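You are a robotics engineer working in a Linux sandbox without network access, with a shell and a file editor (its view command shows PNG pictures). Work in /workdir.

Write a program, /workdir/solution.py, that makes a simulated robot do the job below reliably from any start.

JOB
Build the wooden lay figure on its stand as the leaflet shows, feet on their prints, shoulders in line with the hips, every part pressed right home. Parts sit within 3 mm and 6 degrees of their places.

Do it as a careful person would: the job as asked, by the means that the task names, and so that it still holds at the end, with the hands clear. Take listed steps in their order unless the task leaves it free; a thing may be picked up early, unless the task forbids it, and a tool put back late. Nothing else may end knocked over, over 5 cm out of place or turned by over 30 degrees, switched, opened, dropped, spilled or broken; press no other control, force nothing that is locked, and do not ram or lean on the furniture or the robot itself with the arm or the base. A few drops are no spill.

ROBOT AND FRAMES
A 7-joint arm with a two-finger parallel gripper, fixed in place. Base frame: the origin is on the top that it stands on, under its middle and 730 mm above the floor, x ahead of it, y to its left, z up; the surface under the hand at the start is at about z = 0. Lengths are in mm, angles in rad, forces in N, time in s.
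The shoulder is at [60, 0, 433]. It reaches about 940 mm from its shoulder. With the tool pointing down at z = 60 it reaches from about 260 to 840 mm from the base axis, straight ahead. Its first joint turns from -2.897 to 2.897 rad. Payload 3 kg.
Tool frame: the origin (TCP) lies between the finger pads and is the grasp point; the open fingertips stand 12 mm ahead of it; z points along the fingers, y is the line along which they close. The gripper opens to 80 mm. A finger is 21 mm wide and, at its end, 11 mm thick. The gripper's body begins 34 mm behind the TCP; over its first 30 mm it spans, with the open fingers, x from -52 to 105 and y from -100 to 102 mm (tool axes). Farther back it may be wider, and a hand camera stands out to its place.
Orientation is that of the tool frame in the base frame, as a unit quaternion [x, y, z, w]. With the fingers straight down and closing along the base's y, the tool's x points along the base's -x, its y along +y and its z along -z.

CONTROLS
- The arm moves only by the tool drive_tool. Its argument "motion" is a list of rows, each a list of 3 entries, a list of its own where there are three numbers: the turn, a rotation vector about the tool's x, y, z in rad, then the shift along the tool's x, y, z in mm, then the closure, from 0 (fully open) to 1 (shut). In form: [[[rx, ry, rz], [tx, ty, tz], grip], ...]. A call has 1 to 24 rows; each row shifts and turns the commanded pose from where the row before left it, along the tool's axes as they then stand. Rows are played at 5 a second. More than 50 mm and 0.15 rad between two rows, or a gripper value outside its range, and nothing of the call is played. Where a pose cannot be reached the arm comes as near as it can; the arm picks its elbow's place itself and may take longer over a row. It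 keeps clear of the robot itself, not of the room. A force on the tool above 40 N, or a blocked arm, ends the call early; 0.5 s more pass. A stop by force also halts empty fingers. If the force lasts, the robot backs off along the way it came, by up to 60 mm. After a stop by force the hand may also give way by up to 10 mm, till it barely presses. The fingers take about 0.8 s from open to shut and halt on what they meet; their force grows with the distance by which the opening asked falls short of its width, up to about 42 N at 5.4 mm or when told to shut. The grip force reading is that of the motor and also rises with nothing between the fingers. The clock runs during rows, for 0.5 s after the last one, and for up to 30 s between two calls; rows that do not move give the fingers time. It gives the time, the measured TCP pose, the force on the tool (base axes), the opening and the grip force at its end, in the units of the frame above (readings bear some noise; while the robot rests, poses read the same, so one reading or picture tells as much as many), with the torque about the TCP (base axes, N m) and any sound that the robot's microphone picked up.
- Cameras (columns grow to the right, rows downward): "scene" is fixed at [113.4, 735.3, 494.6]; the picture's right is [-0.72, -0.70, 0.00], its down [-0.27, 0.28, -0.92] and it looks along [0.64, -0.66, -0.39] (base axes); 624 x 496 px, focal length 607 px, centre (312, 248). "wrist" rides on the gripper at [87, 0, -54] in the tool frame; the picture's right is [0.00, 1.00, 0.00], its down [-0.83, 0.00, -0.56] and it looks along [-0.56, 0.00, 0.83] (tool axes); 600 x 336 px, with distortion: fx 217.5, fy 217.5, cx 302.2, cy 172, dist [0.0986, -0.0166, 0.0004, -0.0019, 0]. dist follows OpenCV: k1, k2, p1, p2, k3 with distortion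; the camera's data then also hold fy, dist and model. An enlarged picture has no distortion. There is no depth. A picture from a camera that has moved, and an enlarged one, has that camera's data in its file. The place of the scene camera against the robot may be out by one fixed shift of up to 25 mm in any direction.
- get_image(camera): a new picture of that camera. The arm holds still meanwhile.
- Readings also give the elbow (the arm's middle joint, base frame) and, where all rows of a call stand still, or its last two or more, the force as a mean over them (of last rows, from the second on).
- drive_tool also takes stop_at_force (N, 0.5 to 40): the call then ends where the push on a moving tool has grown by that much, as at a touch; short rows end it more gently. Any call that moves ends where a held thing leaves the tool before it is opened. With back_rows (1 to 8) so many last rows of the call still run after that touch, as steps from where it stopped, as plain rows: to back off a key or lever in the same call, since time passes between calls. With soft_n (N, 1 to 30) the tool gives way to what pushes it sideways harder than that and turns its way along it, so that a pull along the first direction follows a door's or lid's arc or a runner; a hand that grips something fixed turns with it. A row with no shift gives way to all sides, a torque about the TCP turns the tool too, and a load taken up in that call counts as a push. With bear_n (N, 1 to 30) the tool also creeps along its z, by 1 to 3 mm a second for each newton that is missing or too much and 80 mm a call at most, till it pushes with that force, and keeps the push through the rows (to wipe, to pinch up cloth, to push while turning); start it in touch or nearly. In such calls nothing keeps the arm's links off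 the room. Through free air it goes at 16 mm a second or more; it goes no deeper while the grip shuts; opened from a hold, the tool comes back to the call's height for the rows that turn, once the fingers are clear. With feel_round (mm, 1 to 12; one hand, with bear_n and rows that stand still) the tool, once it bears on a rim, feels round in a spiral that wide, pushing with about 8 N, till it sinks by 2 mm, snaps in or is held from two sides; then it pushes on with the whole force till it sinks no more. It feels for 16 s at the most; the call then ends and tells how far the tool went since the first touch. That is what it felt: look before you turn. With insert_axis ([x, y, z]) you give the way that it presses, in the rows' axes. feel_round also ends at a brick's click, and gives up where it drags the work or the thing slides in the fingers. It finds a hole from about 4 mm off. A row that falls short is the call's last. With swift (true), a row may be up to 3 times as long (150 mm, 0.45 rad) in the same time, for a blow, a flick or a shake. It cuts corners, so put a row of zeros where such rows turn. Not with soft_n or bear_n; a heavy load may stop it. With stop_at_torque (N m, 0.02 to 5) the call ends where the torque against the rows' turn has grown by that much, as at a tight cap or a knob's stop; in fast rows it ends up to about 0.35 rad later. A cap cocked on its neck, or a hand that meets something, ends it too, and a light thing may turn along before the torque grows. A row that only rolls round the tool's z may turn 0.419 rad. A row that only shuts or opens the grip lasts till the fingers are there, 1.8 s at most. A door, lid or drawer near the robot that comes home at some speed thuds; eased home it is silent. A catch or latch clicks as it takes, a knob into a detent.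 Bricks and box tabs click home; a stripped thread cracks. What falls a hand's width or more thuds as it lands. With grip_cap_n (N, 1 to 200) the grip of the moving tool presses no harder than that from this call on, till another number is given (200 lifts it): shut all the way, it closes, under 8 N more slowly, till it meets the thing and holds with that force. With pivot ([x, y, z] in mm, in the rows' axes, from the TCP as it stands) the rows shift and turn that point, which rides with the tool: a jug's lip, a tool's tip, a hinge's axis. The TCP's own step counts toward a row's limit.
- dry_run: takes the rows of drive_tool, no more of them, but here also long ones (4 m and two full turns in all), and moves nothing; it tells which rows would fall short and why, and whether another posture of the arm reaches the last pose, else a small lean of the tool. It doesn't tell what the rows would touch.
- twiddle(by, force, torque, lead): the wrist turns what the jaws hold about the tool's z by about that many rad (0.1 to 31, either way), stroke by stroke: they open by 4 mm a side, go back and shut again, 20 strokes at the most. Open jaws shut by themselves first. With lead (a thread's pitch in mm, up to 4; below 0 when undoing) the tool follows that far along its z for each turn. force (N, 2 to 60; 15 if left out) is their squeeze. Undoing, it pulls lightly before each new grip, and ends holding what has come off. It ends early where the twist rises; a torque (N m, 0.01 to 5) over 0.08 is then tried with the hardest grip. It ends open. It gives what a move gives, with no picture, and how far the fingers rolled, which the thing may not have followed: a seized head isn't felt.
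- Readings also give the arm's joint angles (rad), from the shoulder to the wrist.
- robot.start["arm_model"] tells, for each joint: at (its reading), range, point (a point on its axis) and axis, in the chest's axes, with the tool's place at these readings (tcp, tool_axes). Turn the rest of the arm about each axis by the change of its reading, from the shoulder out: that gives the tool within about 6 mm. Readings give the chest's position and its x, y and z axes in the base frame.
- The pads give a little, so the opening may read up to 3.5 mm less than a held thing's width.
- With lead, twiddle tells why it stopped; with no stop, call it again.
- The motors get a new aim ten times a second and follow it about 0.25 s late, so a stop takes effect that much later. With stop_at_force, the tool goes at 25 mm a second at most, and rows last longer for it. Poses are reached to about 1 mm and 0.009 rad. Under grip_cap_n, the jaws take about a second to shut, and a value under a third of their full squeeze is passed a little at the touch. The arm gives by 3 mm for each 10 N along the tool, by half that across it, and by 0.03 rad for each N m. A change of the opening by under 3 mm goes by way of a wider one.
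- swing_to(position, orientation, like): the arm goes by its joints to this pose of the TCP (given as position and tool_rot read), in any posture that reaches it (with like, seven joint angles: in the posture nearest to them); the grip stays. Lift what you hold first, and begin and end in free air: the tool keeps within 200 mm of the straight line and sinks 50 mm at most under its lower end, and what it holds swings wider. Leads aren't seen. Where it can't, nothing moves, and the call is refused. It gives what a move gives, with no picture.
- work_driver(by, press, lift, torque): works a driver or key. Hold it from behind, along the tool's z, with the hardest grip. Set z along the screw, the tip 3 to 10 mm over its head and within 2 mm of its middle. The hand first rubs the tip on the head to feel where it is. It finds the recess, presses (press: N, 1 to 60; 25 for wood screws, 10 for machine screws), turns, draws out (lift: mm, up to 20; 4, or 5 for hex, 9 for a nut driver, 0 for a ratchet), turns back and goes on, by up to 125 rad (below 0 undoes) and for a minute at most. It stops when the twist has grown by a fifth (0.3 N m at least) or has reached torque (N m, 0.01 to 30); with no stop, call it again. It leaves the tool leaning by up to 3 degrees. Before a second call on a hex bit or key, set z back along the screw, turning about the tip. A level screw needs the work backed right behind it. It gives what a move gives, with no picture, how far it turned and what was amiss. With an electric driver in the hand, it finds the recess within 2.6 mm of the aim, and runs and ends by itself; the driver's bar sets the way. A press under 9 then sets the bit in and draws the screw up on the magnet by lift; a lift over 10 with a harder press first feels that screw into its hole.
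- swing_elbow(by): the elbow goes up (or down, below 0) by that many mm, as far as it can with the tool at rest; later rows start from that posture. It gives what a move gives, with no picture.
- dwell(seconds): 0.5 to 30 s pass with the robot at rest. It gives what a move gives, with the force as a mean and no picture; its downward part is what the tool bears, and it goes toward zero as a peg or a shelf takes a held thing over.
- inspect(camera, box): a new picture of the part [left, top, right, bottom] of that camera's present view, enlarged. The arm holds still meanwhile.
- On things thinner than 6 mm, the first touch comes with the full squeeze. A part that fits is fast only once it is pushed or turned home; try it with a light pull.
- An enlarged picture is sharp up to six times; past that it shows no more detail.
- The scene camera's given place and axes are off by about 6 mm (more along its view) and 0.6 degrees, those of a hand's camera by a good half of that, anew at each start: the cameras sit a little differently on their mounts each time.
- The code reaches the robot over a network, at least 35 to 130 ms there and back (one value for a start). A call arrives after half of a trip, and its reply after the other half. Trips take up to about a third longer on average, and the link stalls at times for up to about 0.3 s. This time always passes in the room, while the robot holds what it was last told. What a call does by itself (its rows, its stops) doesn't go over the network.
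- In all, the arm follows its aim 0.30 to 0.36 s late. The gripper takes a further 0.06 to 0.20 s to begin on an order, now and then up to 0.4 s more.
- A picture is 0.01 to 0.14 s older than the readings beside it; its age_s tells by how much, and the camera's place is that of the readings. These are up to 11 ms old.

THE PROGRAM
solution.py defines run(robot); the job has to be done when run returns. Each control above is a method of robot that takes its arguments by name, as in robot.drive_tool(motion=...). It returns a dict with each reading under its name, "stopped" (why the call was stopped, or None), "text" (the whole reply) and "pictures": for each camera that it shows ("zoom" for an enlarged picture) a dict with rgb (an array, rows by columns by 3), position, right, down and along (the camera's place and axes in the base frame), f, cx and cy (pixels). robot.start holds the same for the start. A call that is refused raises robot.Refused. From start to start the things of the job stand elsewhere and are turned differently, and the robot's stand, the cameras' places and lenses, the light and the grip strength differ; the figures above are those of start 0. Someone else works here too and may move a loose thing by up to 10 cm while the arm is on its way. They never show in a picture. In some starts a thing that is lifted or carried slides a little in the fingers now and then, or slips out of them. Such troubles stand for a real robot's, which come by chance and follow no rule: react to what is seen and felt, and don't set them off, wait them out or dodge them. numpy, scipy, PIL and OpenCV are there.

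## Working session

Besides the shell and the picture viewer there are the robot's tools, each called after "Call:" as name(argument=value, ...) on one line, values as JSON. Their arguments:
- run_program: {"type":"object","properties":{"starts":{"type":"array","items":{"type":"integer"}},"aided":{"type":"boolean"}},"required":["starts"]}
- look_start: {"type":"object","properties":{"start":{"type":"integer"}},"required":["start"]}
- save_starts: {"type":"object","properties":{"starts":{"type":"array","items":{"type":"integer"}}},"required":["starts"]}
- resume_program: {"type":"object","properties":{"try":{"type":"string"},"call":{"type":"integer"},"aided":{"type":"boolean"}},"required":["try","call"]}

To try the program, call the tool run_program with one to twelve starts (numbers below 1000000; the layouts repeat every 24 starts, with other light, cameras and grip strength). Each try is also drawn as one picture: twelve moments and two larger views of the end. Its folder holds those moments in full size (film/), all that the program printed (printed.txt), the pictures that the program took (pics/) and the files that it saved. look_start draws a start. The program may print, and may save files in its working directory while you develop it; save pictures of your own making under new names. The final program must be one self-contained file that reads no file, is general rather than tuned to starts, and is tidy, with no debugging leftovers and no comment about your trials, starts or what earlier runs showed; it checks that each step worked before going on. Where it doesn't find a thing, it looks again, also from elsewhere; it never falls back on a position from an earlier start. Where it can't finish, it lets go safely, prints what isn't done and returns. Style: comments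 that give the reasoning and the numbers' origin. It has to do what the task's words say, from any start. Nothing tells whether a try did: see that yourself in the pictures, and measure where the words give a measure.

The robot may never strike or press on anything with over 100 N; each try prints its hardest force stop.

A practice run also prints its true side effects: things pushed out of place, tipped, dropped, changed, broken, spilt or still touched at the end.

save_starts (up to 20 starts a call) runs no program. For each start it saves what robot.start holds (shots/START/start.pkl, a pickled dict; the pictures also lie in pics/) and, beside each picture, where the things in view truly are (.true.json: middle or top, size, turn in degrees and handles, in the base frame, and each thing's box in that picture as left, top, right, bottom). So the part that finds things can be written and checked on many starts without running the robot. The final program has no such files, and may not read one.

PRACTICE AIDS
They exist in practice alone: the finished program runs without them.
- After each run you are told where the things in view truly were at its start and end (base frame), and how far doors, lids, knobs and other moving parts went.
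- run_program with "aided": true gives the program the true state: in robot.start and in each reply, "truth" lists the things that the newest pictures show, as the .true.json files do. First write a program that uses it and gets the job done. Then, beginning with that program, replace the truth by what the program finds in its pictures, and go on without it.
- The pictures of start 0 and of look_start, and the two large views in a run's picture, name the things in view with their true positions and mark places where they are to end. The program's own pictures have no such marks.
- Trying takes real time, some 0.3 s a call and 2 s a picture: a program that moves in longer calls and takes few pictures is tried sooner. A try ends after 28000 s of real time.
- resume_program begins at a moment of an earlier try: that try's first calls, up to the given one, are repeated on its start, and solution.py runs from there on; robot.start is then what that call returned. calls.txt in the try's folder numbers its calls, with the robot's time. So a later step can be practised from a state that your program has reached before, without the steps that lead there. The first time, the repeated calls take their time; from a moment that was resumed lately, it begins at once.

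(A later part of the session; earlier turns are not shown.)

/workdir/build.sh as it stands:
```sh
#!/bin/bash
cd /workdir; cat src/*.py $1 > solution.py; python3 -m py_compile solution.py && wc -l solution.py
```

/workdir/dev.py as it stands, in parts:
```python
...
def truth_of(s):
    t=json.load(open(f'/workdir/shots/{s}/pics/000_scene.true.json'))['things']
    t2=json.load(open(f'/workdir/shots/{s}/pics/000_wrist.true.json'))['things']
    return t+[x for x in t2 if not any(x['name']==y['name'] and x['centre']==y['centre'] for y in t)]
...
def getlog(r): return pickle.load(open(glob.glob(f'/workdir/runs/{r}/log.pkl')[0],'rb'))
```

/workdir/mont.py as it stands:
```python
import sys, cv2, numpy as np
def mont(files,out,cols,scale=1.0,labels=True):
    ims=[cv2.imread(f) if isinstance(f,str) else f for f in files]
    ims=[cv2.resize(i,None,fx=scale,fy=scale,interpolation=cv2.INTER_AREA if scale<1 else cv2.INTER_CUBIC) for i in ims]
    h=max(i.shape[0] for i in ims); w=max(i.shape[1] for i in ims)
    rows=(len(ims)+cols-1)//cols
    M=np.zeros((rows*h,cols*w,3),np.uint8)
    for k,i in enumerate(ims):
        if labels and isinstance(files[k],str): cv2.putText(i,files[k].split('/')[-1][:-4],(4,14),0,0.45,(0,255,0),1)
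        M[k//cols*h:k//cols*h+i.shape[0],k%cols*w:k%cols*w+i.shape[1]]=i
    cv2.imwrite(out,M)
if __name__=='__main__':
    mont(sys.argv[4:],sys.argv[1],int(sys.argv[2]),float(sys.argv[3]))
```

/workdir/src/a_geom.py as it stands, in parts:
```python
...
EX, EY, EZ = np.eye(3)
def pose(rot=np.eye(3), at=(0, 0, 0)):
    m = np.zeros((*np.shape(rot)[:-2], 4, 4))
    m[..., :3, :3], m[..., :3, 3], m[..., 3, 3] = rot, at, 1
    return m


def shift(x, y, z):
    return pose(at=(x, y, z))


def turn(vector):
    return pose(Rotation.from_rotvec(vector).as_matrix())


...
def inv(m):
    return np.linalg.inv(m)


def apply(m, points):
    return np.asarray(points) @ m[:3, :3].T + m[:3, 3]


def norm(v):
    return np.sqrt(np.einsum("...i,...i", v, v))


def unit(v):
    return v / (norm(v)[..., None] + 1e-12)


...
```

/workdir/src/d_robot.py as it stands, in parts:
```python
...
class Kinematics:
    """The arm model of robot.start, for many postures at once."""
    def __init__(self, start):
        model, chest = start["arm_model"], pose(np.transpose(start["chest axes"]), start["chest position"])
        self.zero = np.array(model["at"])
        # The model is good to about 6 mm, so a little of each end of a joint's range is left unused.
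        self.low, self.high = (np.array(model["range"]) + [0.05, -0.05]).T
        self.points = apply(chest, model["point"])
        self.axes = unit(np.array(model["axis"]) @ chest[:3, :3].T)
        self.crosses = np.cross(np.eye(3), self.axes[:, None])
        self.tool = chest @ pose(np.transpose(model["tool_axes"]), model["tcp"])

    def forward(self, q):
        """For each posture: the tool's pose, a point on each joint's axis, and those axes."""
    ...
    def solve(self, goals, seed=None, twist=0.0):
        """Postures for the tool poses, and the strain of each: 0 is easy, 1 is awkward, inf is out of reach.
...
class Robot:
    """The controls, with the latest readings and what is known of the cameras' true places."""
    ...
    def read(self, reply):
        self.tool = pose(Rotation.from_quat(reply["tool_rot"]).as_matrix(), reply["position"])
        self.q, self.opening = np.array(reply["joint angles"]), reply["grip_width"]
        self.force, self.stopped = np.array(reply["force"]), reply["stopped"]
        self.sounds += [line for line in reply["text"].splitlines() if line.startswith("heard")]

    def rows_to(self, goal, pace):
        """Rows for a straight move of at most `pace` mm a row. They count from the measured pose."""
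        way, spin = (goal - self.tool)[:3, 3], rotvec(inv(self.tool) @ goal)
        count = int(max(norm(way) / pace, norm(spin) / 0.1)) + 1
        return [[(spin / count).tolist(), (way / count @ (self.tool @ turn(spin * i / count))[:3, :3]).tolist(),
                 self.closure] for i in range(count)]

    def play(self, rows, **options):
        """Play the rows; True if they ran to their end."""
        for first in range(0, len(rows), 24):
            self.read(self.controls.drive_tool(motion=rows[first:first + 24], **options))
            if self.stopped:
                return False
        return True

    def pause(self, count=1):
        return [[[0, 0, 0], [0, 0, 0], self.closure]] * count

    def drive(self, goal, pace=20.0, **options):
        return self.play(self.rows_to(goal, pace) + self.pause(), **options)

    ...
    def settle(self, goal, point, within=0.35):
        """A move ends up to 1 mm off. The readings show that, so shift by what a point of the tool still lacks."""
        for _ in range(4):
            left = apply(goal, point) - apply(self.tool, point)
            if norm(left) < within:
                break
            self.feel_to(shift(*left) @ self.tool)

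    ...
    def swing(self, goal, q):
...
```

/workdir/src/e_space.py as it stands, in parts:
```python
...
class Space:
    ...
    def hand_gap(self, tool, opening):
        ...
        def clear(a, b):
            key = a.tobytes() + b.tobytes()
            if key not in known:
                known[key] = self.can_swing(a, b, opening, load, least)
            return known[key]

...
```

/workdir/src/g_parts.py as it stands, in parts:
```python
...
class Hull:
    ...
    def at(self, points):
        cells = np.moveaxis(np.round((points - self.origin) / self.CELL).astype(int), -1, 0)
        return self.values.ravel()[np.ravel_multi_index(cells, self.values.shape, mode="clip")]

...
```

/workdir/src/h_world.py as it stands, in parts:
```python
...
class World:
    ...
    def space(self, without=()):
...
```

```bash
cd /workdir && grep -v '^$' runs/016*/printed.txt | cut -c1-150
```

```text
[-0.7  0.3 -0.   2.2 -0.   0.6 -2.5]
(24, 60) pin in tool [ 24.6  60.4 -28.3] touch [ 0.6 -0.5 -0.1] q7 -0.3
(28, 60) pin in tool [ 28.2  60.9 -31.1] touch [ 0.9 -0.5  0.8] q7 -0.3
(32, 60) pin in tool [ 32.6  61.1 -34.2] touch [ 0.4  0.2 -0.2] q7 -0.3
(36, 60) pin in tool [ 37.9  61.7 -38.8] touch [ 0.3 -0.3  0.1] q7 -0.3
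(40, 60) pin in tool [ 41.2  60.  -44.9] touch [ 0.6 -1.   0.7] q7 -0.3
(44, 60) pin in tool [ 46.4  59.6 -51. ] touch [ 1.  -1.6  1.2] q7 -0.3
(48, 60) pin in tool [ 48.6  60.7 -53.1] touch [ 0.9 -0.3  0.5] q7 -0.3
(42, 0) pin in tool [ 43.    0.6 -73.7] touch [ 0.2 -0.3  0.1] q7 -0.2
(55, 0) pin in tool [ 54.6   0.1 -77. ] free [0.1 0.5 0.4] q7 -0.2
(65, 0) pin in tool [ 66.2   0.  -73.4] free [0.2 0.  2.6] q7 -0.2
(72, 0) pin in tool [ 72.1  -0.9 -69.6] touch [1.1 1.1 0.4] q7 -0.2
(90, 0) pin in tool [ 90.6  -0.5 -51.3] touch [0.1 0.3 1.3] q7 -0.2
(102, 0) pin in tool [102.2   0.6 -58.8] touch [-0.1  0.3  0.5] q7 -0.2
(108, 0) pin in tool [108.3   0.3 -68.8] touch [ 1.6 -0.7  1. ] q7 -0.2
(114, 0) pin in tool [114.1  -0.3 -74.9] free [-0.4 -0.7  1.4] q7 -0.2
(120, 0) pin in tool [120.    0.1 -76.3] free [-0.2 -0.3  0.7] q7 -0.1
(90, 14) pin in tool [ 90.   13.8 -58.7] touch [-1.  -0.3  1.1] q7 -0.2
(90, 19) pin in tool [ 89.5  19.7 -61.1] touch [-0.5 -0.1  0.5] q7 -0.2
(90, 24) pin in tool [ 89.8  22.8 -77.6] free [-0.2  0.1  1. ] q7 -0.2
(90, 29) pin in tool [ 90.3  29.7 -77.2] free [ 0.2  0.9 -0.5] q7 -0.2
(90, -19) pin in tool [ 91.  -20.8 -77. ] free [0.4 0.9 1.5] q7 -0.1
(90, -24) pin in tool [ 90.5 -24.8 -75.1] free [-1.1  0.3 -0.1] q7 -0.1
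(28, 96) pin in tool [ 28.5  95.4 -33.8] touch [-0.7  0.7  1.1] q7 -0.3
(28, -96) pin in tool [ 27.7 -94.6 -33.7] touch [-0.5  0.4 -0.1] q7 0.0
(10, 100) pin in tool [ 10.1 100.4 -27.6] touch [0.7 0.1 0.9] q7 -0.3
(10, 105) pin in tool [ 10.6 104.7 -26.3] touch [0.1 0.8 2.9] q7 -0.3
(10, 110) pin in tool [  9.8 110.5 -26.1] touch [0.8 1.7 2.5] q7 -0.4
(10, 115) pin in tool [ 10.3 115.9 -25.1] touch [0.4 0.2 3.7] q7 -0.4
(10, -99) pin in tool [  9.3 -98.  -77.1] free [0.  0.1 0.7] q7 0.0
(10, -104) pin in tool [  10.3 -103.9  -76.8] free [ 0.7  0.5 -0.2] q7 0.0
(10, -109) pin in tool [  10.  -108.6  -76.5] free [1.2 0.  0.2] q7 0.0
(10, -114) pin in tool [  10.3 -113.6  -77. ] free [-0.2  0.   0.1] q7 0.0
(55, 25) pin in tool [ 55.4  26.2 -76.5] free [0.  0.3 0.2] q7 -0.2
(55, 15) pin in tool [ 55.3  14.4 -75.7] free [-0.5 -0.6 -0.2] q7 -0.2
(-30, 60) pin in tool [-26.9  55.7 -38.5] free [-1.3 -0.7  0.1] q7 2.1
(-45, 60) pin in tool [-43.6  56.8 -34.8] free [-0.2 -0.2  0.1] q7 2.1
(-50, 60) pin in tool [-55.9  61.8 -32.4] free [0.  0.3 0. ] q7 2.1
(-54, 60) pin in tool [-55.9  57.1 -34. ] free [ 0.1  0.1 -0.3] q7 2.1
(-58, 60) pin in tool [-70.9  64.7 -30.8] free [0.  0.3 0.3] q7 2.1
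(-62, 60) pin in tool [-70.4  62.1 -34.1] free [0.5 1.2 0.4] q7 2.1
(-66, 60) pin in tool [-79.1  63.  -32. ] free [ 0.1 -0.9 -0.1] q7 2.1
(-40, 0) pin in tool [-35.9  -2.1 -44.9] free [0.6 0.3 0. ] q7 2.1
(-50, 0) pin in tool [-62.1   9.3 -26.2] free [ 0.3 -0.3 -0.1] q7 2.1
(-56, 0) pin in tool [-67.3   7.2 -30.1] free [-0.1  0.7 -0.1] q7 2.1
(-62, 0) pin in tool [-73.    7.7 -29.4] free [0.5 1.6 0.4] q7 2.1
(-66, 0) pin in tool [-73.8   4.1 -31.4] free [ 1.  -0.6 -0.3] q7 2.1
(-48, 96) pin in tool [-66.3  50.5 -38.1] free [-0.3 -0.2  0.1] q7 2.1
(-48, -96) pin in tool [-44.1 -90.2 -47.4] free [ 0.4 -0.2 -0.1] q7 2.1
(-30, -96) pin in tool [-31.1 -86.3 -34.3] free [0.6 0.1 1. ] q7 2.1
(-48, -50) pin in tool [-44.  -52.5 -34.7] free [ 0.1  0.4 -0.2] q7 2.1
```

```bash
cd /workdir && cat > exp/r1.py <<'E'

np.set_printoptions(suppress=True, precision=1, linewidth=170)
def run(c):
    r=Robot.__new__(Robot); r.controls=c; r.sounds=[]; r.closure=0.9
    r.read(c.dwell(seconds=.5)); r.drive(shift(0,0,40)@r.tool)
    pin=np.array([490.8,-349.5,178]); other=np.array([-.707,.707,0])
    def find():
        T=c.get_image(camera='scene')['truth']; t=[t for t in T if 'thigh' in t['name'] and t['centre'][2]>100]
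        if t: pin[:2]=t[0]['centre'][:2]; return t[0]['foot_top_z'][1],t[0]['tilt']
    plus=[(x,60) for x in (10,26,30,34,38,42,46,50,55)]+[(x,0) for x in (30,38,46)]+[(28,94),(28,-94),(34,-60),(42,-60),(0,98),(0,106),(0,-98),(0,-106)]
    minus=[(x,60) for x in (-30,-42,-48,-54,-60,-66)]+[(x,0) for x in (-40,-50,-58,-66)]+[(-46,94),(-46,-94),(-30,-94),(-46,-50)]
    for sign,L in ((1,plus),(-1,minus)):
        x=sign*other; R=pose(np.c_[x,np.cross(-EZ,x),-EZ])
        r.drive(shift(0,0,240-r.tool[2,3])@r.tool)
        if sign<0: r.drive(r.tool@turn(1.5*EZ))
        r.drive(shift(*pin[:2],240)@R@shift(-L[0][0],-L[0][1],0))
        for px,py in L:
            tz=find(); top=shift(*pin)@R@shift(-px,-py,22)
            r.drive(top); r.settle(top,np.array([px,py,-22]),.4); r.play(r.pause(3)); f0=r.force.copy()
            for d in np.arange(4,50,2.5):
                r.play(r.rows_to(top@shift(0,0,d),3)+r.pause(3))
                if norm(r.force-f0)>2: break
            print((px,py),'pin in tool',apply(inv(r.tool),pin),(r.force-f0)@r.tool[:3,:3],tz,pin[:2])
            r.drive(r.tool@shift(0,0,-d))
    print('\n'*2500)
E
./build.sh exp/r1.py
```

```text
1836 solution.py
```

Call:
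resume_program(try="014_start21", call=224, aided=true)

```text
start 21: the program ran to its end; ended at 1302 s after 655 calls; force stops 0; side effects: none; picture: runs/017_start21/film.png
truly, at the start (base frame, mm): wooden pelvis middle [531.0, -432.0, 27.0], turned 140.0 degrees; wooden arm middle [260.0, -238.0, 73.0], turned 135.0 degrees; wooden arm middle [313.0, -292.0, 73.0], turned -45.0 degrees; wooden foot middle [520.0, -246.0, 23.0], turned 59.0 degrees; wooden shin middle [603.0, -362.0, 41.0], turned -154.0 degrees; wooden thigh middle [605.0, -305.0, 45.0], turned 146.0 degrees; wooden foot middle [584.0, -603.0, 23.0], turned 171.0 degrees; wooden shin middle [355.0, -414.0, 41.0], turned 66.0 degrees; wooden thigh middle [317.0, -362.0, 45.0], turned -65.0 degrees; waist ball middle [407.0, -266.0, 22.0], turned -49.0 degrees; wooden chest middle [658.0, -441.0, 35.0], turned 104.0 degrees; neck piece middle [328.0, -254.0, 21.0], turned -79.0 degrees; egg-shaped head middle [591.0, -249.0, 25.0], turned -126.0 degrees; figure stand middle [481.0, -339.0, 23.0], turned 135.0 degrees; lay figure work mat middle [488.0, -332.0, 59.0], turned 135.0 degrees; lay figure leaflet middle [214.0, -509.0, 133.0], turned 141.0 degrees
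truly, at the end (base frame, mm): wooden pelvis middle [531.0, -432.0, 27.0], turned 140.0 degrees; wooden arm middle [260.0, -238.0, 73.0], turned 135.0 degrees; wooden arm middle [314.0, -292.0, 74.0], turned -44.0 degrees; wooden foot middle [485.0, -335.0, 43.0], turned 151.0 degrees; wooden shin middle [481.0, -344.0, 81.0], turned 86.0 degrees; wooden thigh middle [605.0, -305.0, 45.0], turned 146.0 degrees; wooden foot middle [511.0, -350.0, 43.0], turned 152.0 degrees; wooden shin middle [506.0, -358.0, 81.0], turned 83.0 degrees; wooden thigh middle [506.0, -358.0, 141.0], turned -178.0 degrees; waist ball middle [407.0, -266.0, 22.0], turned -49.0 degrees; wooden chest middle [658.0, -441.0, 35.0], turned 104.0 degrees; neck piece middle [328.0, -254.0, 21.0], turned -79.0 degrees; egg-shaped head middle [591.0, -249.0, 25.0], turned -126.0 degrees; figure stand middle [493.0, -351.0, 23.0], turned 151.0 degrees; lay figure work mat middle [488.0, -332.0, 59.0], turned 135.0 degrees; lay figure leaflet middle [214.0, -509.0, 133.0], turned 141.0 degrees
```

```bash
cd /workdir && grep -v '^$' runs/017*/printed.txt | cut -c1-150
```

```text
(10, 60) pin in tool [  9.8  60.5 -23.9] [ 0.6 -0.6 -2.7] (178.0, 0) [ 490. -350.]
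(26, 60) pin in tool [ 26.5  60.5 -29.7] [ 0.3  0.2 -2.9] (178.0, 0) [ 490. -350.]
(30, 60) pin in tool [ 31.5  59.8 -32.7] [ 0.1  0.1 -5.5] (178.0, 0) [ 490. -350.]
(34, 60) pin in tool [ 34.4  60.9 -36.4] [ 0.9  0.4 -4.3] (178.0, 0) [ 490. -350.]
(38, 60) pin in tool [ 37.9  61.  -39.9] [ 0.6 -0.1 -3.1] (178.0, 0) [ 490. -350.]
(42, 60) pin in tool [ 42.9  60.  -47.6] [-2.3 -0.6 -2.4] (178.0, 0) [ 490. -350.]
(46, 60) pin in tool [ 46.   59.3 -30.9] [ 1.1  1.6 -1.8] (178.0, 0) [ 490. -350.]
(50, 60) pin in tool [ 50.6  59.2 -56.4] [-2.1  0.2 -3. ] (178.0, 0) [ 490. -350.]
(55, 60) pin in tool [ 55.5  59.9 -39.3] [-2.1  0.2 -0.9] (178.0, 0) [ 490. -350.]
(30, 0) pin in tool [ 29.7   0.1 -30.3] [-2.5  0.9 -0.4] (178.0, 0) [ 490. -350.]
(38, 0) pin in tool [ 39.    0.  -43.7] [ 0.9  0.6 -4.4] (178.0, 0) [ 490. -350.]
(46, 0) pin in tool [ 45.4   0.6 -71.7] [ 0.2 -0.6 -0.4] (178.0, 0) [ 490. -350.]
(28, 94) pin in tool [ 28.6  93.4 -33.7] [ 0.  -1.8 -3.2] (178.0, 0) [ 490. -350.]
(28, -94) pin in tool [ 28.8 -94.4 -33.7] [ 0.9  0.6 -2. ] (178.0, 0) [ 490. -350.]
(34, -60) pin in tool [ 34.8 -60.6 -42.6] [-0.2  0.1 -2.9] (178.0, 0) [ 490. -350.]
(42, -60) pin in tool [ 41.4 -60.  -44.9] [ 0.8 -1.9 -0.2] (178.0, 0) [ 490. -350.]
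(0, 98) pin in tool [  0.6  98.6 -33.7] [ 1.   1.4 -3.2] (178.0, 0) [ 490. -350.]
(0, 106) pin in tool [  0.7 106.6 -43.5] [ 0.6 -0.3 -5.1] (178.0, 0) [ 490. -350.]
(0, -98) pin in tool [  0.5 -97.6 -36.5] [ 1.3 -0.3 -1.9] (178.0, 0) [ 490. -350.]
(0, -106) pin in tool [  -0.2 -106.7  -70.2] [1.5 0.4 0.6] (175.0, 48) [ 578. -264.]
(-30, 60) pin in tool [-28.   56.7 -22. ] [-1.1 -2.  -0.1] (178.0, 0) [ 506. -358.]
(-42, 60) pin in tool [-42.5  61.4 -17.6] [-0.6  1.1  2. ] (178.0, 0) [ 506. -358.]
(-48, 60) pin in tool [-50.9  61.4 -23.9] [-0.1  0.2 -0.1] (178.0, 0) [ 506. -358.]
(-54, 60) pin in tool [-54.5  58.5 -23. ] [ 1.6  1.7 -0.8] (178.0, 0) [ 506. -358.]
(-60, 60) pin in tool [-65.3  62.2 -23.6] [0.3 0.7 0.8] (178.0, 0) [ 506. -358.]
(-66, 60) pin in tool [-71.9  60.2 -22.9] [0.4 0.6 0. ] (178.0, 0) [ 506. -358.]
(-40, 0) pin in tool [-35.7  -2.  -25.8] [-0.2  0.3 -0.5] (178.0, 0) [ 506. -358.]
(-50, 0) pin in tool [-41.5  -2.  -21.8] [ 1.2 -0.6 -1. ] (178.0, 0) [ 506. -358.]
(-58, 0) pin in tool [-50.9  -1.6 -25.1] [ 1.1  0.4 -0.5] (178.0, 0) [ 506. -358.]
(-66, 0) pin in tool [-63.2  -1.9 -21.2] [-2.1  0.5 -0.5] (178.0, 0) [ 506. -358.]
(-46, 94) pin in tool [-68.2  45.6 -19.7] [-0.7 -0.2  0.3] (178.0, 0) [ 506. -358.]
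(-46, -94) pin in tool [-26.3 -96.7 -33.2] [0.6 1.8 1.8] (178.0, 0) [ 506. -358.]
(-30, -94) pin in tool [-16.2 -95.9 -27.2] [ 0.2 -1.8  0.9] (178.0, 0) [ 506. -358.]
(-46, -50) pin in tool [-34.  -53.1 -29.1] [ 0.4  0.2 -0. ] (178.0, 0) [ 506. -358.]
```

```bash
cd /workdir && cat > exp/r1.py <<'E'

np.set_printoptions(suppress=True, precision=1, linewidth=170)
def run(c):
    r=Robot.__new__(Robot); r.controls=c; r.sounds=[]; r.closure=0.97
    r.read(c.dwell(seconds=.5)); r.drive(shift(0,0,40)@r.tool)
    pin=np.array([490.8,-349.5,178]); other=np.array([-.707,.707,0])
    def find():
        T=c.get_image(camera='scene')['truth']; t=[t for t in T if 'thigh' in t['name'] and t['centre'][2]>100]
        if t: pin[:2]=t[0]['centre'][:2]; return t[0]['foot_top_z'][1],t[0]['tilt']
    plus=[(0,y) for y in (36,46,56,66,76,86,-36,-50,-64,-78,-90)]+[(28,y) for y in (-60,-30,0,20,40,80)]
    minus=[(-28,y) for y in (-92,-60,-30,0,20,40,60,80,94)]+[(-15,55),(-38,0),(-48,0),(-38,25),(-48,25),(-38,-25),(-48,-25),(-38,-60),(-46,-60)]
    for sign,L in ((1,plus),(-1,minus)):
        x=sign*other; R=pose(np.c_[x,np.cross(-EZ,x),-EZ])
        r.drive(shift(0,0,260-r.tool[2,3])@r.tool)
        if sign<0: r.drive(r.tool@turn(1.5*EZ))
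        r.drive(shift(*pin[:2],260)@R@shift(-L[0][0],-L[0][1],0))
        for i,(px,py) in enumerate(L):
            tz=find() if i%3==0 else ''; top=shift(*pin)@R@shift(-px,-py,16)
            if i and abs(py-L[i-1][1])>50: r.drive(r.tool@shift(0,0,-40)); r.drive(top@shift(0,0,-40))
            r.drive(top)
            done=r.drive(top@shift(0,0,42),2,stop_at_force=4.5)
            print((px,py),'pin in tool',apply(inv(r.tool),pin),'free' if done else 'touch',r.force@r.tool[:3,:3],tz,pin[:2])
            r.drive(top)
    print('\n'*2500)
E
./build.sh exp/r1.py
```

```text
1835 solution.py
```

Call:
resume_program(try="014_start21", call=224, aided=true)

```text
start 21: the program ran to its end; ended at 722 s after 148 calls; force stops 0; side effects: none; picture: runs/018_start21/film.png
truly, at the start (base frame, mm): wooden pelvis middle [531.0, -432.0, 27.0], turned 140.0 degrees; wooden arm middle [260.0, -238.0, 73.0], turned 135.0 degrees; wooden arm middle [313.0, -292.0, 73.0], turned -45.0 degrees; wooden foot middle [520.0, -246.0, 23.0], turned 59.0 degrees; wooden shin middle [603.0, -362.0, 41.0], turned -154.0 degrees; wooden thigh middle [605.0, -305.0, 45.0], turned 146.0 degrees; wooden foot middle [584.0, -603.0, 23.0], turned 171.0 degrees; wooden shin middle [355.0, -414.0, 41.0], turned 66.0 degrees; wooden thigh middle [317.0, -362.0, 45.0], turned -65.0 degrees; waist ball middle [407.0, -266.0, 22.0], turned -49.0 degrees; wooden chest middle [658.0, -441.0, 35.0], turned 104.0 degrees; neck piece middle [328.0, -254.0, 21.0], turned -79.0 degrees; egg-shaped head middle [591.0, -249.0, 25.0], turned -126.0 degrees; figure stand middle [481.0, -339.0, 23.0], turned 135.0 degrees; lay figure work mat middle [488.0, -332.0, 59.0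], turned 135.0 degrees; lay figure leaflet middle [214.0, -509.0, 133.0], turned 141.0 degrees
truly, at the end (base frame, mm): wooden pelvis middle [531.0, -432.0, 27.0], turned 140.0 degrees; wooden arm middle [260.0, -238.0, 73.0], turned 135.0 degrees; wooden arm middle [315.0, -291.0, 74.0], turned -42.0 degrees; wooden foot middle [477.0, -322.0, 43.0], turned 135.0 degrees; wooden shin middle [470.0, -329.0, 81.0], turned 70.0 degrees; wooden thigh middle [605.0, -305.0, 45.0], turned 146.0 degrees; wooden foot middle [497.0, -343.0, 43.0], turned 136.0 degrees; wooden shin middle [490.0, -350.0, 81.0], turned 67.0 degrees; wooden thigh middle [491.0, -350.0, 141.0], turned 166.0 degrees; waist ball middle [407.0, -266.0, 22.0], turned -49.0 degrees; wooden chest middle [658.0, -441.0, 35.0], turned 104.0 degrees; neck piece middle [328.0, -254.0, 21.0], turned -79.0 degrees; egg-shaped head middle [591.0, -249.0, 25.0], turned -126.0 degrees; figure stand middle [480.0, -339.0, 23.0], turned 135.0 degrees; lay figure work mat middle [488.0, -332.0, 59.0], turned 135.0 degrees; lay figure leaflet middle [214.0, -509.0, 133.0], turned 141.0 degrees
```

```bash
cd /workdir && grep -v '^$' runs/018*/printed.txt | cut -c1-150
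```

```text
(0, 36) pin in tool [  0.5  35.2 -26.2] touch [ 1.2  0.1 -0.5] (178.0, 0) [ 490. -350.]
(0, 46) pin in tool [  1.6  46.  -23.6] touch [ 0.3 -1.2 -0.1]  [ 490. -350.]
(0, 56) pin in tool [ -0.1  56.  -23. ] touch [-0.1 -0.4 -1.1]  [ 490. -350.]
(0, 66) pin in tool [  0.6  67.3 -24. ] touch [-0.1 -0.4  0.2] (178.0, 0) [ 490. -350.]
(0, 76) pin in tool [  1.4  76.2 -26.6] touch [-0.1 -0.8 -0.3]  [ 490. -350.]
(0, 86) pin in tool [  0.2  86.5 -32.1] touch [ 0.3 -0.6 -1.3]  [ 490. -350.]
(0, -36) pin in tool [  0.6 -35.4 -32.9] touch [ 0.1  0.5 -0.4] (178.0, 0) [ 490. -350.]
(0, -50) pin in tool [  0.5 -49.6 -30.1] touch [ 0.  -0.  -0.2]  [ 490. -350.]
(0, -64) pin in tool [  1.5 -64.8 -30.4] touch [ 0.9  0.6 -1. ]  [ 490. -350.]
(0, -78) pin in tool [  0.8 -78.6 -33.6] touch [ 0.  -0.6 -0.9] (178.0, 0) [ 490. -350.]
(0, -90) pin in tool [ -0.9 -90.7 -33.8] touch [-0.2 -0.1 -1.4]  [ 490. -350.]
(28, -60) pin in tool [ 28.4 -61.1 -33.6] touch [-0.   0.1 -1.2]  [ 490. -350.]
(28, -30) pin in tool [ 30.2 -31.5 -33.8] touch [ 0.6  0.2 -0.4] (178.0, 0) [ 490. -350.]
(28, 0) pin in tool [ 28.2   1.2 -33.7] touch [-0.3  0.1 -0.8]  [ 490. -350.]
(28, 20) pin in tool [ 28.4  20.3 -33.7] touch [-0.1  0.5 -1. ]  [ 490. -350.]
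(28, 40) pin in tool [ 27.9  40.3 -33.2] touch [ 0.5  0.8 -0.1] (178.0, 0) [ 491. -350.]
(28, 80) pin in tool [ 27.8  81.5 -33.8] touch [-0.2 -0.3 -0.9]  [ 491. -350.]
(-28, -92) pin in tool [ -7.3 -82.2  20.3] free [ 0.4  0.7 -0.6] (178.0, 0) [ 491. -350.]
(-28, -60) pin in tool [-24.  -40.7  -3.4] free [-0.2  0.  -0. ]  [ 491. -350.]
(-28, -30) pin in tool [-21.6 -36.1 -14. ] free [ 0.8  0.  -0.4]  [ 491. -350.]
(-28, 0) pin in tool [-18.9 -34.3 -20. ] free [ 0.3 -0.3  0.2] (178.0, 0) [ 491. -350.]
(-28, 20) pin in tool [-23.3 -26.4 -19.5] free [ 0.2 -0.4 -0.4]  [ 491. -350.]
(-28, 40) pin in tool [-31.8   2.7 -19.5] free [-0.2  0.1  0.7]  [ 491. -350.]
(-28, 60) pin in tool [-32.1  12.2 -24.8] free [ 0.3 -0.4 -0.1] (178.0, 0) [ 491. -350.]
(-28, 80) pin in tool [-39.5  31.4 -25.2] free [ 0.1 -0.2  0.2]  [ 491. -350.]
(-28, 94) pin in tool [-38.   39.2 -31.7] free [ 0.6 -0.3  0.3]  [ 491. -350.]
(-15, 55) pin in tool [-35.8  39.7 -33.3] free [-0.  -0.1  0.8] (178.0, 0) [ 491. -350.]
(-38, 0) pin in tool [-38.   29.3 -27.9] free [0.2 0.2 0.3]  [ 491. -350.]
(-48, 0) pin in tool [-55.3  30.3 -21.6] free [0.1 0.3 0.9]  [ 491. -350.]
(-38, 25) pin in tool [-51.2  26.9 -27.8] free [-1.  -0.1  0.3] (178.0, 0) [ 491. -350.]
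(-48, 25) pin in tool [-49.3  22.7 -32.6] free [-0.6 -0.4  0.2]  [ 491. -350.]
(-38, -25) pin in tool [-57.3  13.4 -27.2] free [-0.2 -0.3  0.6]  [ 491. -350.]
(-48, -25) pin in tool [-57.4   3.3 -28.3] free [0.3 0.3 1.1] (178.0, 0) [ 491. -350.]
(-38, -60) pin in tool [-60.2 -16.1 -22.7] free [-0.9  0.1  0.6]  [ 491. -350.]
(-46, -60) pin in tool [-61.5 -26.9 -22.6] free [-1.7  0.8  0.5]  [ 491. -350.]
```

```bash
cd /workdir && cat > t/m.py <<'E'
from dev import *
S=getlog('014_start21')['start']
keep={k:S[k] for k in ('arm_model','chest axes','chest position')}
open('exp/r1.py','w').write('\nS0='+repr(keep)+'''
np.set_printoptions(suppress=True, precision=1, linewidth=170)
def run(c):
    r=Robot.__new__(Robot); r.controls=c; r.sounds=[]; r.closure=0.97; K=r.kinematics=Kinematics(S0)
    r.read(c.dwell(seconds=.5)); r.drive(shift(0,0,200)@r.tool,40)
    pin=np.array([490.8,-349.5,178]); z=unit((pin-[60,0,0])*[1,1,0])
    def find():
        T=c.get_image(camera='scene')['truth']; t=[t for t in T if 'thigh' in t['name'] and t['centre'][2]>100]
        if t: pin[:2]=t[0]['centre'][:2]; return t[0]['foot_top_z'][1],t[0]['tilt']
    A=[(-1,0,d) for d in (-60,-80,-100,-125,-150,-175,-200,-225,-250)]+[(-1,s,d) for s in (56,-56) for d in (-80,-100)]
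    B=[(0,-1,d) for d in (-84,-105,-130,-160,-190,-220,-250)]
    Cc=[(0,1,d) for d in (-78,-100,-125,-150,-180,-210)]
    for name,x,L,h0,h1 in (('-x',EZ,A,100,35),('y',np.cross(EZ,z),B,135,45),('y',-np.cross(EZ,z),Cc,135,45)):
        R=pose(np.c_[x,np.cross(z,x),z]); down=-R[2,:3]
        g=shift(*pin+[0,0,230])@R@shift(0,0,60); q,st=K.solve(g); print(name,down,q,st)
        r.swing(g,q[0])
        for i,(a,b,d) in enumerate(L):
            tz=find() if i%3==0 else ''; lat=b if name=='-x' else 0
            top=shift(*pin+[0,0,h0])@R@shift(0,-lat,-d)
            r.drive(top)
            done=r.drive(shift(0,0,h1-h0)@top,3,stop_at_force=4.5)
            print((lat,d),'pin in tool',apply(inv(r.tool),pin),'free' if done else 'touch',r.force,tz,pin[:2],r.q)
            r.drive(top)
        r.drive(shift(0,0,130)@r.tool,40)
    print('\\n'*2500)
''')
K=Kinematics(S); pin=np.array([490.8,-349.5,178]); z=unit((pin-[60,0,0])*[1,1,0])
for x in (EZ,np.cross(EZ,z),-np.cross(EZ,z)):
    R=pose(np.c_[x,np.cross(z,x),z]); print(-R[2,:3])
    for g in (shift(*pin+[0,0,230])@R@shift(0,0,60),shift(*pin+[0,0,40])@R@shift(0,0,250),shift(*pin+[0,0,40])@R@shift(0,0,60)):
        q,s=K.solve(g); print(q,s,K.forward(q)[1][0,3:,2])
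E
./py t/m.py; ./build.sh exp/r1.py
```

```text
[-1. -0. -0.]
[[-0.79  0.12  0.12  2.4   0.03 -0.53 -3.18]] [inf] [737.6  476.03 476.03 513.36]
[[-0.74  1.68  0.39  0.31 -0.27 -0.53 -3.3 ]] [inf] [323.51 245.75 245.75 345.61]
[[-0.11  0.51 -0.51  2.27  0.17 -0.53 -3.02]] [inf] [672.79 362.59 362.59 374.19]
[ 0. -1. -0.]
[[-0.78  0.12  0.11  2.4   0.03 -0.53  1.53]] [inf] [737.61 476.05 476.05 513.39]
[[-1.36  1.68  1.18  1.33 -0.46 -0.53  0.58]] [inf] [367.77 214.42 214.42 246.27]
[[ 0.48  1.18 -0.94  2.12  0.71 -0.53  2.03]] [inf] [509.94 259.05 259.05 294.26]
[-0.  1. -0.]
[[-0.79  0.12  0.12  2.4   0.03 -0.53 -1.61]] [inf] [737.58 475.99 475.99 513.31]
[[-0.71  1.68  0.22  0.46 -0.15 -0.53 -1.66]] [inf] [319.29 184.05 184.05 267.98]
[[-0.23  0.5  -0.37  2.27  0.25 -0.53 -1.55]] [inf] [673.94 357.97 357.97 368.4 ]
1837 solution.py
```

```bash
cd /workdir && cat > t/m2.py <<'E'
from t.ev import *
w,V=at('014_start21',224); K=w.robot.kinematics; pin=np.array([490.8,-349.5,178]); sp=w.space()
for a in range(-180,180,15):
    z=np.array([np.cos(np.radians(a)),np.sin(np.radians(a)),0]); o=[]
    for x in (EZ,np.cross(EZ,z),-np.cross(EZ,z)):
        R=pose(np.c_[x,np.cross(z,x),z]); G=[shift(*pin+[0,0,230])@R@shift(0,0,60),shift(*pin+[0,0,130])@R@shift(0,0,250),shift(*pin+[0,0,130])@R@shift(0,0,60)]
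        best=min(((K.solve(G,twist=t)[1].max(),t) for t in (0,-1.5,1.5)))
        o.append((round(best[0],1),best[1],round(min(sp.hand_gap(g,3) for g in G))))
    print(a,np.array(o).tolist())
E
./py t/m2.py
```

```text
-180 [[0.0, 0.0, 30.0], [0.0, 0.0, 28.0], [0.0, 0.0, 26.0]]
-165 [[0.0, 0.0, 30.0], [0.0, 0.0, 28.0], [0.0, 0.0, 26.0]]
-150 [[0.0, 0.0, 30.0], [0.0, 0.0, 28.0], [0.0, 0.0, 26.0]]
-135 [[0.0, -1.5, 30.0], [0.0, -1.5, 28.0], [0.0, -1.5, 26.0]]
-120 [[0.1, -1.5, 30.0], [0.1, -1.5, 28.0], [0.1, -1.5, 26.0]]
-105 [[0.1, -1.5, 30.0], [0.1, -1.5, 28.0], [0.1, -1.5, 26.0]]
-90 [[0.1, 0.0, 30.0], [0.1, -1.5, 28.0], [0.1, 0.0, 26.0]]
-75 [[0.1, -1.5, 30.0], [0.1, -1.5, 28.0], [0.1, -1.5, 26.0]]
-60 [[0.5, -1.5, 30.0], [0.5, -1.5, 28.0], [0.5, -1.5, 26.0]]
-45 [[inf, -1.5, 30.0], [inf, -1.5, 28.0], [inf, -1.5, 26.0]]
-30 [[inf, -1.5, 30.0], [inf, -1.5, 28.0], [inf, -1.5, 26.0]]
-15 [[0.4, 1.5, 30.0], [0.4, 1.5, 28.0], [inf, -1.5, 26.0]]
0 [[0.1, 1.5, 30.0], [0.1, 1.5, 28.0], [1.6, 1.5, 26.0]]
15 [[0.1, 1.5, 30.0], [0.1, 0.0, 28.0], [1.5, -1.5, 26.0]]
30 [[0.1, 1.5, 30.0], [0.1, 1.5, 28.0], [1.1, 0.0, 26.0]]
45 [[0.1, 1.5, 30.0], [0.1, 1.5, 28.0], [1.1, 0.0, 26.0]]
60 [[0.0, 1.5, 30.0], [0.0, 1.5, 28.0], [1.1, 0.0, 26.0]]
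75 [[0.0, 0.0, 30.0], [0.0, 0.0, 28.0], [1.1, 0.0, 26.0]]
90 [[0.0, 0.0, 30.0], [0.0, 0.0, 28.0], [1.0, 1.5, 26.0]]
105 [[0.0, 0.0, 30.0], [0.0, 0.0, 28.0], [0.8, 1.5, 26.0]]
120 [[0.1, 0.0, 30.0], [0.1, 0.0, 28.0], [0.5, 1.5, 26.0]]
135 [[0.4, 0.0, 30.0], [0.4, 0.0, 28.0], [0.4, 0.0, 26.0]]
150 [[0.3, 0.0, 30.0], [0.3, 0.0, 28.0], [0.3, 0.0, 26.0]]
165 [[0.1, 0.0, 30.0], [0.1, 0.0, 28.0], [0.1, 0.0, 26.0]]
```

```bash
cd /workdir && sed -i 's/z=unit((pin-\[60,0,0\])\*\[1,1,0\])$/z=np.array([-.5,-.866,0])/; s/q,st=K.solve(g); print(name/q,st=K.solve(g,twist=-1.5); print(name/; s/A,100,35/A,115,35/' exp/r1.py && ./build.sh exp/r1.py
```

```text
1837 solution.py
```

Call:
resume_program(try="014_start21", call=224, aided=true)

```text
start 21: the program ran to its end; ended at 685 s after 108 calls; force stops 0; side effects: none; picture: runs/019_start21/film.png
truly, at the start (base frame, mm): wooden pelvis middle [531.0, -432.0, 27.0], turned 140.0 degrees; wooden arm middle [260.0, -238.0, 73.0], turned 135.0 degrees; wooden arm middle [313.0, -292.0, 73.0], turned -45.0 degrees; wooden foot middle [520.0, -246.0, 23.0], turned 59.0 degrees; wooden shin middle [603.0, -362.0, 41.0], turned -154.0 degrees; wooden thigh middle [605.0, -305.0, 45.0], turned 146.0 degrees; wooden foot middle [584.0, -603.0, 23.0], turned 171.0 degrees; wooden shin middle [355.0, -414.0, 41.0], turned 66.0 degrees; wooden thigh middle [317.0, -362.0, 45.0], turned -65.0 degrees; waist ball middle [407.0, -266.0, 22.0], turned -49.0 degrees; wooden chest middle [658.0, -441.0, 35.0], turned 104.0 degrees; neck piece middle [328.0, -254.0, 21.0], turned -79.0 degrees; egg-shaped head middle [591.0, -249.0, 25.0], turned -126.0 degrees; figure stand middle [481.0, -339.0, 23.0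], turned 135.0 degrees; lay figure work mat middle [488.0, -332.0, 59.0], turned 135.0 degrees; lay figure leaflet middle [214.0, -509.0, 133.0], turned 141.0 degrees
truly, at the end (base frame, mm): wooden pelvis middle [531.0, -432.0, 27.0], turned 140.0 degrees; wooden arm middle [260.0, -238.0, 73.0], turned 135.0 degrees; wooden arm middle [315.0, -291.0, 74.0], turned -42.0 degrees; wooden foot middle [477.0, -322.0, 43.0], turned 135.0 degrees; wooden shin middle [470.0, -329.0, 81.0], turned 70.0 degrees; wooden thigh middle [605.0, -305.0, 45.0], turned 146.0 degrees; wooden foot middle [497.0, -343.0, 43.0], turned 136.0 degrees; wooden shin middle [491.0, -350.0, 81.0], turned 67.0 degrees; wooden thigh middle [491.0, -350.0, 141.0], turned 166.0 degrees; waist ball middle [407.0, -266.0, 22.0], turned -49.0 degrees; wooden chest middle [658.0, -441.0, 35.0], turned 104.0 degrees; neck piece middle [328.0, -254.0, 21.0], turned -79.0 degrees; egg-shaped head middle [591.0, -249.0, 25.0], turned -126.0 degrees; lay figure leaflet middle [214.0, -509.0, 133.0], turned 141.0 degrees
```

```bash
cd /workdir && grep -v '^$' runs/019*/printed.txt | cut -c1-170
```

```text
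-x [-1. -0. -0.] [[-0.5  0.3  0.1  2.1 -1.5  1.7 -0.7]] [0.]
(0, -60) pin in tool [-52.1  -0.9 -60.6] touch [ 0.3 -1.3  0.7] (178.0, 0) [ 490. -350.] [-0.4  0.7  0.   2.  -1.5  1.6 -0.5]
(0, -80) pin in tool [-52.3   0.2 -79.3] touch [-0.3  0.2 -0.1]  [ 490. -350.] [-0.4  0.7  0.   2.  -1.5  1.6 -0.5]
(0, -100) pin in tool [ -54.5   -0.3 -100.5] touch [-0.4  0.   0.1]  [ 490. -350.] [-0.4  0.7 -0.   2.  -1.5  1.6 -0.4]
(0, -125) pin in tool [ -54.3    2.2 -124.5] touch [ 0.3 -0.3  0. ] (178.0, 0) [ 490. -350.] [-0.5  0.7 -0.1  2.  -1.5  1.5 -0.5]
(0, -150) pin in tool [ -43.1    0.7 -152.3] touch [-0.7 -0.8  1.2]  [ 490. -350.] [-0.5  0.7 -0.1  2.  -1.6  1.5 -0.4]
(0, -175) pin in tool [ -42.7    5.3 -176.9] free [-0.3 -0.4 -0.3]  [ 490. -350.] [-0.5  0.8 -0.1  1.9 -1.6  1.5 -0.4]
(0, -200) pin in tool [ -43.     4.9 -201.7] free [ 0.2 -0.2  0.2] (178.0, 0) [ 491. -350.] [-0.5  0.8 -0.2  1.9 -1.6  1.4 -0.4]
(0, -225) pin in tool [ -43.9    4.6 -225.9] touch [-0.5 -0.3 -0.2]  [ 491. -350.] [-0.6  0.8 -0.2  1.9 -1.7  1.4 -0.4]
(0, -250) pin in tool [ -55.3    7.7 -249.5] touch [-0.7  0.2  0.6]  [ 491. -350.] [-0.6  0.8 -0.2  1.9 -1.7  1.3 -0.5]
(56, -80) pin in tool [-56.   57.5 -80.7] touch [-0.5 -0.2  0.7] (178.0, 0) [ 491. -350.] [-0.4  0.8 -0.1  1.8 -1.5  1.6 -0.6]
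(56, -100) pin in tool [-53.2  57.7 -99.9] touch [ 0.  -0.2  0.3]  [ 491. -350.] [-0.4  0.8 -0.1  1.8 -1.5  1.5 -0.6]
(-56, -80) pin in tool [-52.9 -56.3 -81.8] touch [-0.8  0.7  0.8]  [ 491. -350.] [-0.3  0.6 -0.1  2.2 -1.5  1.5 -0.4]
(-56, -100) pin in tool [-52.6 -56.2 -99.2] touch [0.  0.4 1.4] (178.0, 0) [ 491. -350.] [-0.3  0.6 -0.1  2.2 -1.5  1.5 -0.4]
y [-0. -1. -0.] [[-0.5  0.3  0.1  2.1 -1.5  1.7 -2.3]] [0.]
(0, -84) pin in tool [  -0.8 -107.7  -82.5] touch [0.2 0.4 0.3] (178.0, 0) [ 491. -350.] [-0.4  0.6 -0.   2.  -1.5  1.6 -2.1]
(0, -105) pin in tool [   0.4 -104.1 -102.9] touch [-0.3  0.2  0.8]  [ 491. -350.] [-0.5  0.6 -0.   2.  -1.5  1.6 -2.1]
(0, -130) pin in tool [   1.6  -81.2 -130.7] touch [-0.5 -0.5  1.5]  [ 491. -350.] [-0.5  0.6 -0.1  2.  -1.6  1.5 -2.1]
(0, -160) pin in tool [  -0.5  -51.9 -161.3] touch [-1.  -0.1  0.7] (178.0, 0) [ 491. -350.] [-0.5  0.7 -0.1  2.  -1.6  1.5 -2. ]
(0, -190) pin in tool [  -0.3  -46.4 -189.4] free [-0.6  0.3  0.3]  [ 491. -350.] [-0.5  0.7 -0.1  2.  -1.6  1.4 -2. ]
(0, -220) pin in tool [  -1.1  -45.9 -220.6] free [-0.8  0.   0. ]  [ 491. -350.] [-0.6  0.8 -0.2  1.9 -1.7  1.4 -2. ]
(0, -250) pin in tool [   0.8  -45.9 -250.3] free [-0.6  0.5 -0.2] (178.0, 0) [ 491. -350.] [-0.6  0.8 -0.2  1.9 -1.7  1.3 -2. ]
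y [ 0.  1. -0.] [[-0.5  0.3  0.1  2.1 -1.5  1.7  0.9]] [0.]
(0, -78) pin in tool [ -0.2 110.7 -79.1] touch [-0.5  0.2  0.9] (178.0, 0) [ 491. -350.] [-0.4  0.6 -0.   2.  -1.5  1.6  1. ]
(0, -100) pin in tool [  0.2 107.  -98.5] touch [0.1 0.2 1.3]  [ 491. -350.] [-0.5  0.6 -0.   2.  -1.5  1.6  1. ]
(0, -125) pin in tool [  -0.7   82.3 -125.7] touch [-1.2 -1.   0.7]  [ 491. -350.] [-0.5  0.6 -0.1  2.  -1.6  1.5  1.1]
(0, -150) pin in tool [   0.7   44.5 -152.2] free [ 0.8 -0.1  1.5] (178.0, 0) [ 491. -350.] [-0.5  0.7 -0.1  2.  -1.6  1.5  1.1]
(0, -180) pin in tool [   0.3   44.5 -180.3] free [-0.2  1.1  0. ]  [ 491. -350.] [-0.5  0.7 -0.1  2.  -1.6  1.5  1.1]
(0, -210) pin in tool [  -0.1   45.3 -210.8] free [ 0.7 -1.  -0.7]  [ 491. -350.] [-0.6  0.7 -0.2  1.9 -1.7  1.4  1.1]
```

```bash
cd /workdir && cat > exp/r1.py <<'E'

np.set_printoptions(suppress=True, precision=1, linewidth=170)
def run(c):
    r=Robot.__new__(Robot); r.controls=c; r.sounds=[]; r.closure=1.0
    r.read(c.dwell(seconds=.5)); T0=r.tool.copy()
    def show(tag):
        T=c.get_image(camera='scene')['truth']; t=[t for t in T if 'pelvis' in t['name']][0]
        print(tag,(r.tool-T0)[:3,3],r.force,r.sounds,t['centre'],t['foot_top_z'],t['tilt'],r.stopped); r.sounds.clear()
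    show('start')
    r.play(r.pause(3)); show('still')
    for d in (1,2,3,4,5,6,7,8):
        r.play(r.rows_to(shift(0,0,-d)@T0,1.5)+r.pause(3)); snap=bool(r.sounds); show(d)
        if snap: break
    for d in (0,1,2,3,4,5):
        r.play(r.rows_to(shift(0,0,d)@T0,1.5)+r.pause(3)); show(('up',d))
    print('\n'*2500)
E
./build.sh exp/r1.py
```

```text
1827 solution.py
```

Call:
resume_program(try="014_start21", call=286, aided=true)

```text
start 21: the program ran to its end; ended at 546 s after 32 calls; force stops 1, the hardest at 42 N; side effects: fig pelvis is still touched; picture: runs/020_start21/film.png
truly, at the start (base frame, mm): wooden pelvis middle [531.0, -432.0, 27.0], turned 140.0 degrees; wooden arm middle [260.0, -238.0, 73.0], turned 135.0 degrees; wooden arm middle [313.0, -292.0, 73.0], turned -45.0 degrees; wooden foot middle [520.0, -246.0, 23.0], turned 59.0 degrees; wooden shin middle [603.0, -362.0, 41.0], turned -154.0 degrees; wooden thigh middle [605.0, -305.0, 45.0], turned 146.0 degrees; wooden foot middle [584.0, -603.0, 23.0], turned 171.0 degrees; wooden shin middle [355.0, -414.0, 41.0], turned 66.0 degrees; wooden thigh middle [317.0, -362.0, 45.0], turned -65.0 degrees; waist ball middle [407.0, -266.0, 22.0], turned -49.0 degrees; wooden chest middle [658.0, -441.0, 35.0], turned 104.0 degrees; neck piece middle [328.0, -254.0, 21.0], turned -79.0 degrees; egg-shaped head middle [591.0, -249.0, 25.0], turned -126.0 degrees; figure stand middle [481.0, -339.0, 23.0], turned 135.0 degrees; lay figure work mat middle [488.0, -332.0, 59.0], turned 135.0 degrees; lay figure leaflet middle [214.0, -509.0, 133.0], turned 141.0 degrees
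truly, at the end (base frame, mm): wooden pelvis middle [479.0, -338.0, 194.0], turned 136.0 degrees; wooden arm middle [260.0, -238.0, 73.0], turned 135.0 degrees; wooden arm middle [314.0, -292.0, 74.0], turned -43.0 degrees; wooden foot middle [477.0, -323.0, 43.0], turned 135.0 degrees; wooden shin middle [470.0, -329.0, 81.0], turned 70.0 degrees; wooden thigh middle [409.0, -292.0, 19.0], turned -66.0 degrees; wooden foot middle [496.0, -342.0, 49.0], turned 151.0 degrees; wooden shin middle [491.0, -350.0, 87.0], turned 83.0 degrees; wooden thigh middle [492.0, -350.0, 147.0], turned -179.0 degrees; waist ball middle [405.0, -265.0, 22.0], turned -49.0 degrees; wooden chest middle [658.0, -441.0, 35.0], turned 104.0 degrees; neck piece middle [328.0, -254.0, 21.0], turned -79.0 degrees; egg-shaped head middle [591.0, -249.0, 25.0], turned -126.0 degrees; figure stand middle [480.0, -340.0, 23.0], turned 135.0 degrees; lay figure work mat middle [488.0, -332.0, 59.0], turned 135.0 degrees; lay figure leaflet middle [214.0, -509.0, 133.0], turned 141.0 degrees
```

```bash
cd /workdir && grep -v '^$' runs/020*/printed.txt | cut -c1-170; cat > t/m2.py <<'E'
from dev import *
for L in range(24):
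    T=truth_of(L); g=lambda n:next((t for t in T if n in t['name']),None)
    s,m=g('stand'),g('work mat')
    print(L, s and (s['centre'][:2],s['yaw']), s and m and (np.round(apply(inv(shift(*m['centre'])@turn(np.radians(m['yaw']-180)*EZ)),s['centre'])[:2]),(s['yaw']-m['yaw'])%360),end=' | ')
E
./py t/m2.py
```

```text
start [0. 0. 0.] [-0.1  0.   6.9] [] [480.0, -340.0, 187.0] [168.0, 207.0] 1 None
still [ 0.   0.  -0.1] [0.5 0.9 6.2] [] [480.0, -340.0, 187.0] [168.0, 207.0] 1 None
1 [ 0.4  0.1 -0.1] [0.3 0.3 8.9] [] [480.0, -339.0, 187.0] [168.0, 207.0] 1 None
2 [ 0.7 -0.7 -0.1] [ 0.   1.3 13.5] [] [481.0, -340.0, 187.0] [168.0, 207.0] 0 None
3 [ 0.6 -1.  -0.1] [-1.1  0.6 17.3] [] [481.0, -341.0, 187.0] [168.0, 206.0] 0 None
4 [ 1.   0.2 -0.9] [-1.3  1.3 25.1] [] [481.0, -339.0, 187.0] [167.0, 207.0] 1 None
5 [ 0.7 -0.9 -1.6] [-2.3  4.1 31.5] [] [480.0, -340.0, 187.0] [166.0, 208.0] 4 None
6 [ 0.9 -0.4 -3. ] [-2.9  2.  37.6] [] [480.0, -339.0, 186.0] [163.0, 209.0] 8 None
7 [ 0.2 -0.2 -3.1] [-1.6  1.2  3.3] [] [479.0, -339.0, 186.0] [163.0, 209.0] 9 stopped in row 3: the force on the tool passed its limit at 42 N (the readings are from aft
8 [ 1.6 -2.1 -2.9] [-3.2  1.8 11.4] [] [481.0, -341.0, 186.0] [163.0, 209.0] 9 None
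('up', 0) [-0.5 -0.2 -3.2] [-1.   1.9  5.2] [] [479.0, -339.0, 186.0] [163.0, 209.0] 9 None
('up', 1) [ 0.2  1.6 -2. ] [-1.   0.1 -4.3] [] [479.0, -337.0, 187.0] [164.0, 210.0] 9 None
('up', 2) [-0.4 -0.8  2.3] [-0.2 -0.7 -0.7] ['heard: pop'] [479.0, -339.0, 191.0] [169.0, 214.0] 9 None
('up', 3) [0.5 0.1 3. ] [-0.5  1.1 -0.2] [] [479.0, -339.0, 192.0] [169.0, 215.0] 9 None
('up', 4) [-0.6 -0.8  3.9] [ 0.4  0.2 -1.3] [] [478.0, -339.0, 193.0] [170.0, 216.0] 9 None
('up', 5) [0.7 0.2 4.9] [-0.6  0.7  0.1] [] [479.0, -338.0, 194.0] [171.0, 217.0] 9 None
0 ([630.0, 100.0], 180.0) (array([  0., -10.]), 0.0) | 1 ([481.0, 339.0], -135.0) (array([  0., -10.]), 0.0) | 2 ([410.0, 410.0], -135.0) (array([ -0., -10.]), 0.0) | 3 ([580.0, 0.0], 180.0) (array([  0., -10.]), 0.0) | 4 ([339.0, 410.0], -135.0) (array([ -0., -10.]), 0.0) | 5 None None | 6 ([480.0, 200.0], 180.0) (array([  0., -10.]), 0.0) | 7 ([580.0, 100.0], -180.0) (array([  0., -10.]), 0.0) | 8 ([530.0, 150.0], -180.0) (array([  0., -10.]), 0.0) | 9 ([480.0, 200.0], 180.0) (array([  0., -10.]), 0.0) | 10 ([580.0, 100.0], -180.0) (array([  0., -10.]), 0.0) | 11 ([580.0, 100.0], 180.0) (array([  0., -10.]), 0.0) | 12 ([340.0, 481.0], -135.0) (array([  1., -11.]), 0.0) | 13 ([480.0, 100.0], 180.0) (array([  0., -10.]), 0.0) | 14 ([580.0, 50.0], 180.0) (array([  0., -10.]), 0.0) | 15 ([339.0, 339.0], -135.0) (array([  0., -10.]), 0.0) | 16 None None | 17 ([481.0, 339.0], -135.0) (array([  0., -10.]), 0.0) | 18 None None | 19 ([630.0, 100.0], 180.0) (array([  0., -10.]), 0.0) | 20 ([580.0, 150.0], 180.0) (array([  0., -10.]), 0.0) | 21 ([481.0, -339.0], 135.0) (array([  0., -10.]), 0.0) | 22 ([580.0, 100.0], 180.0) (array([  0., -10.]), 0.0) | 23 ([530.0, 100.0], 180.0) (array([  0., -10.]), 0.0) | 
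```

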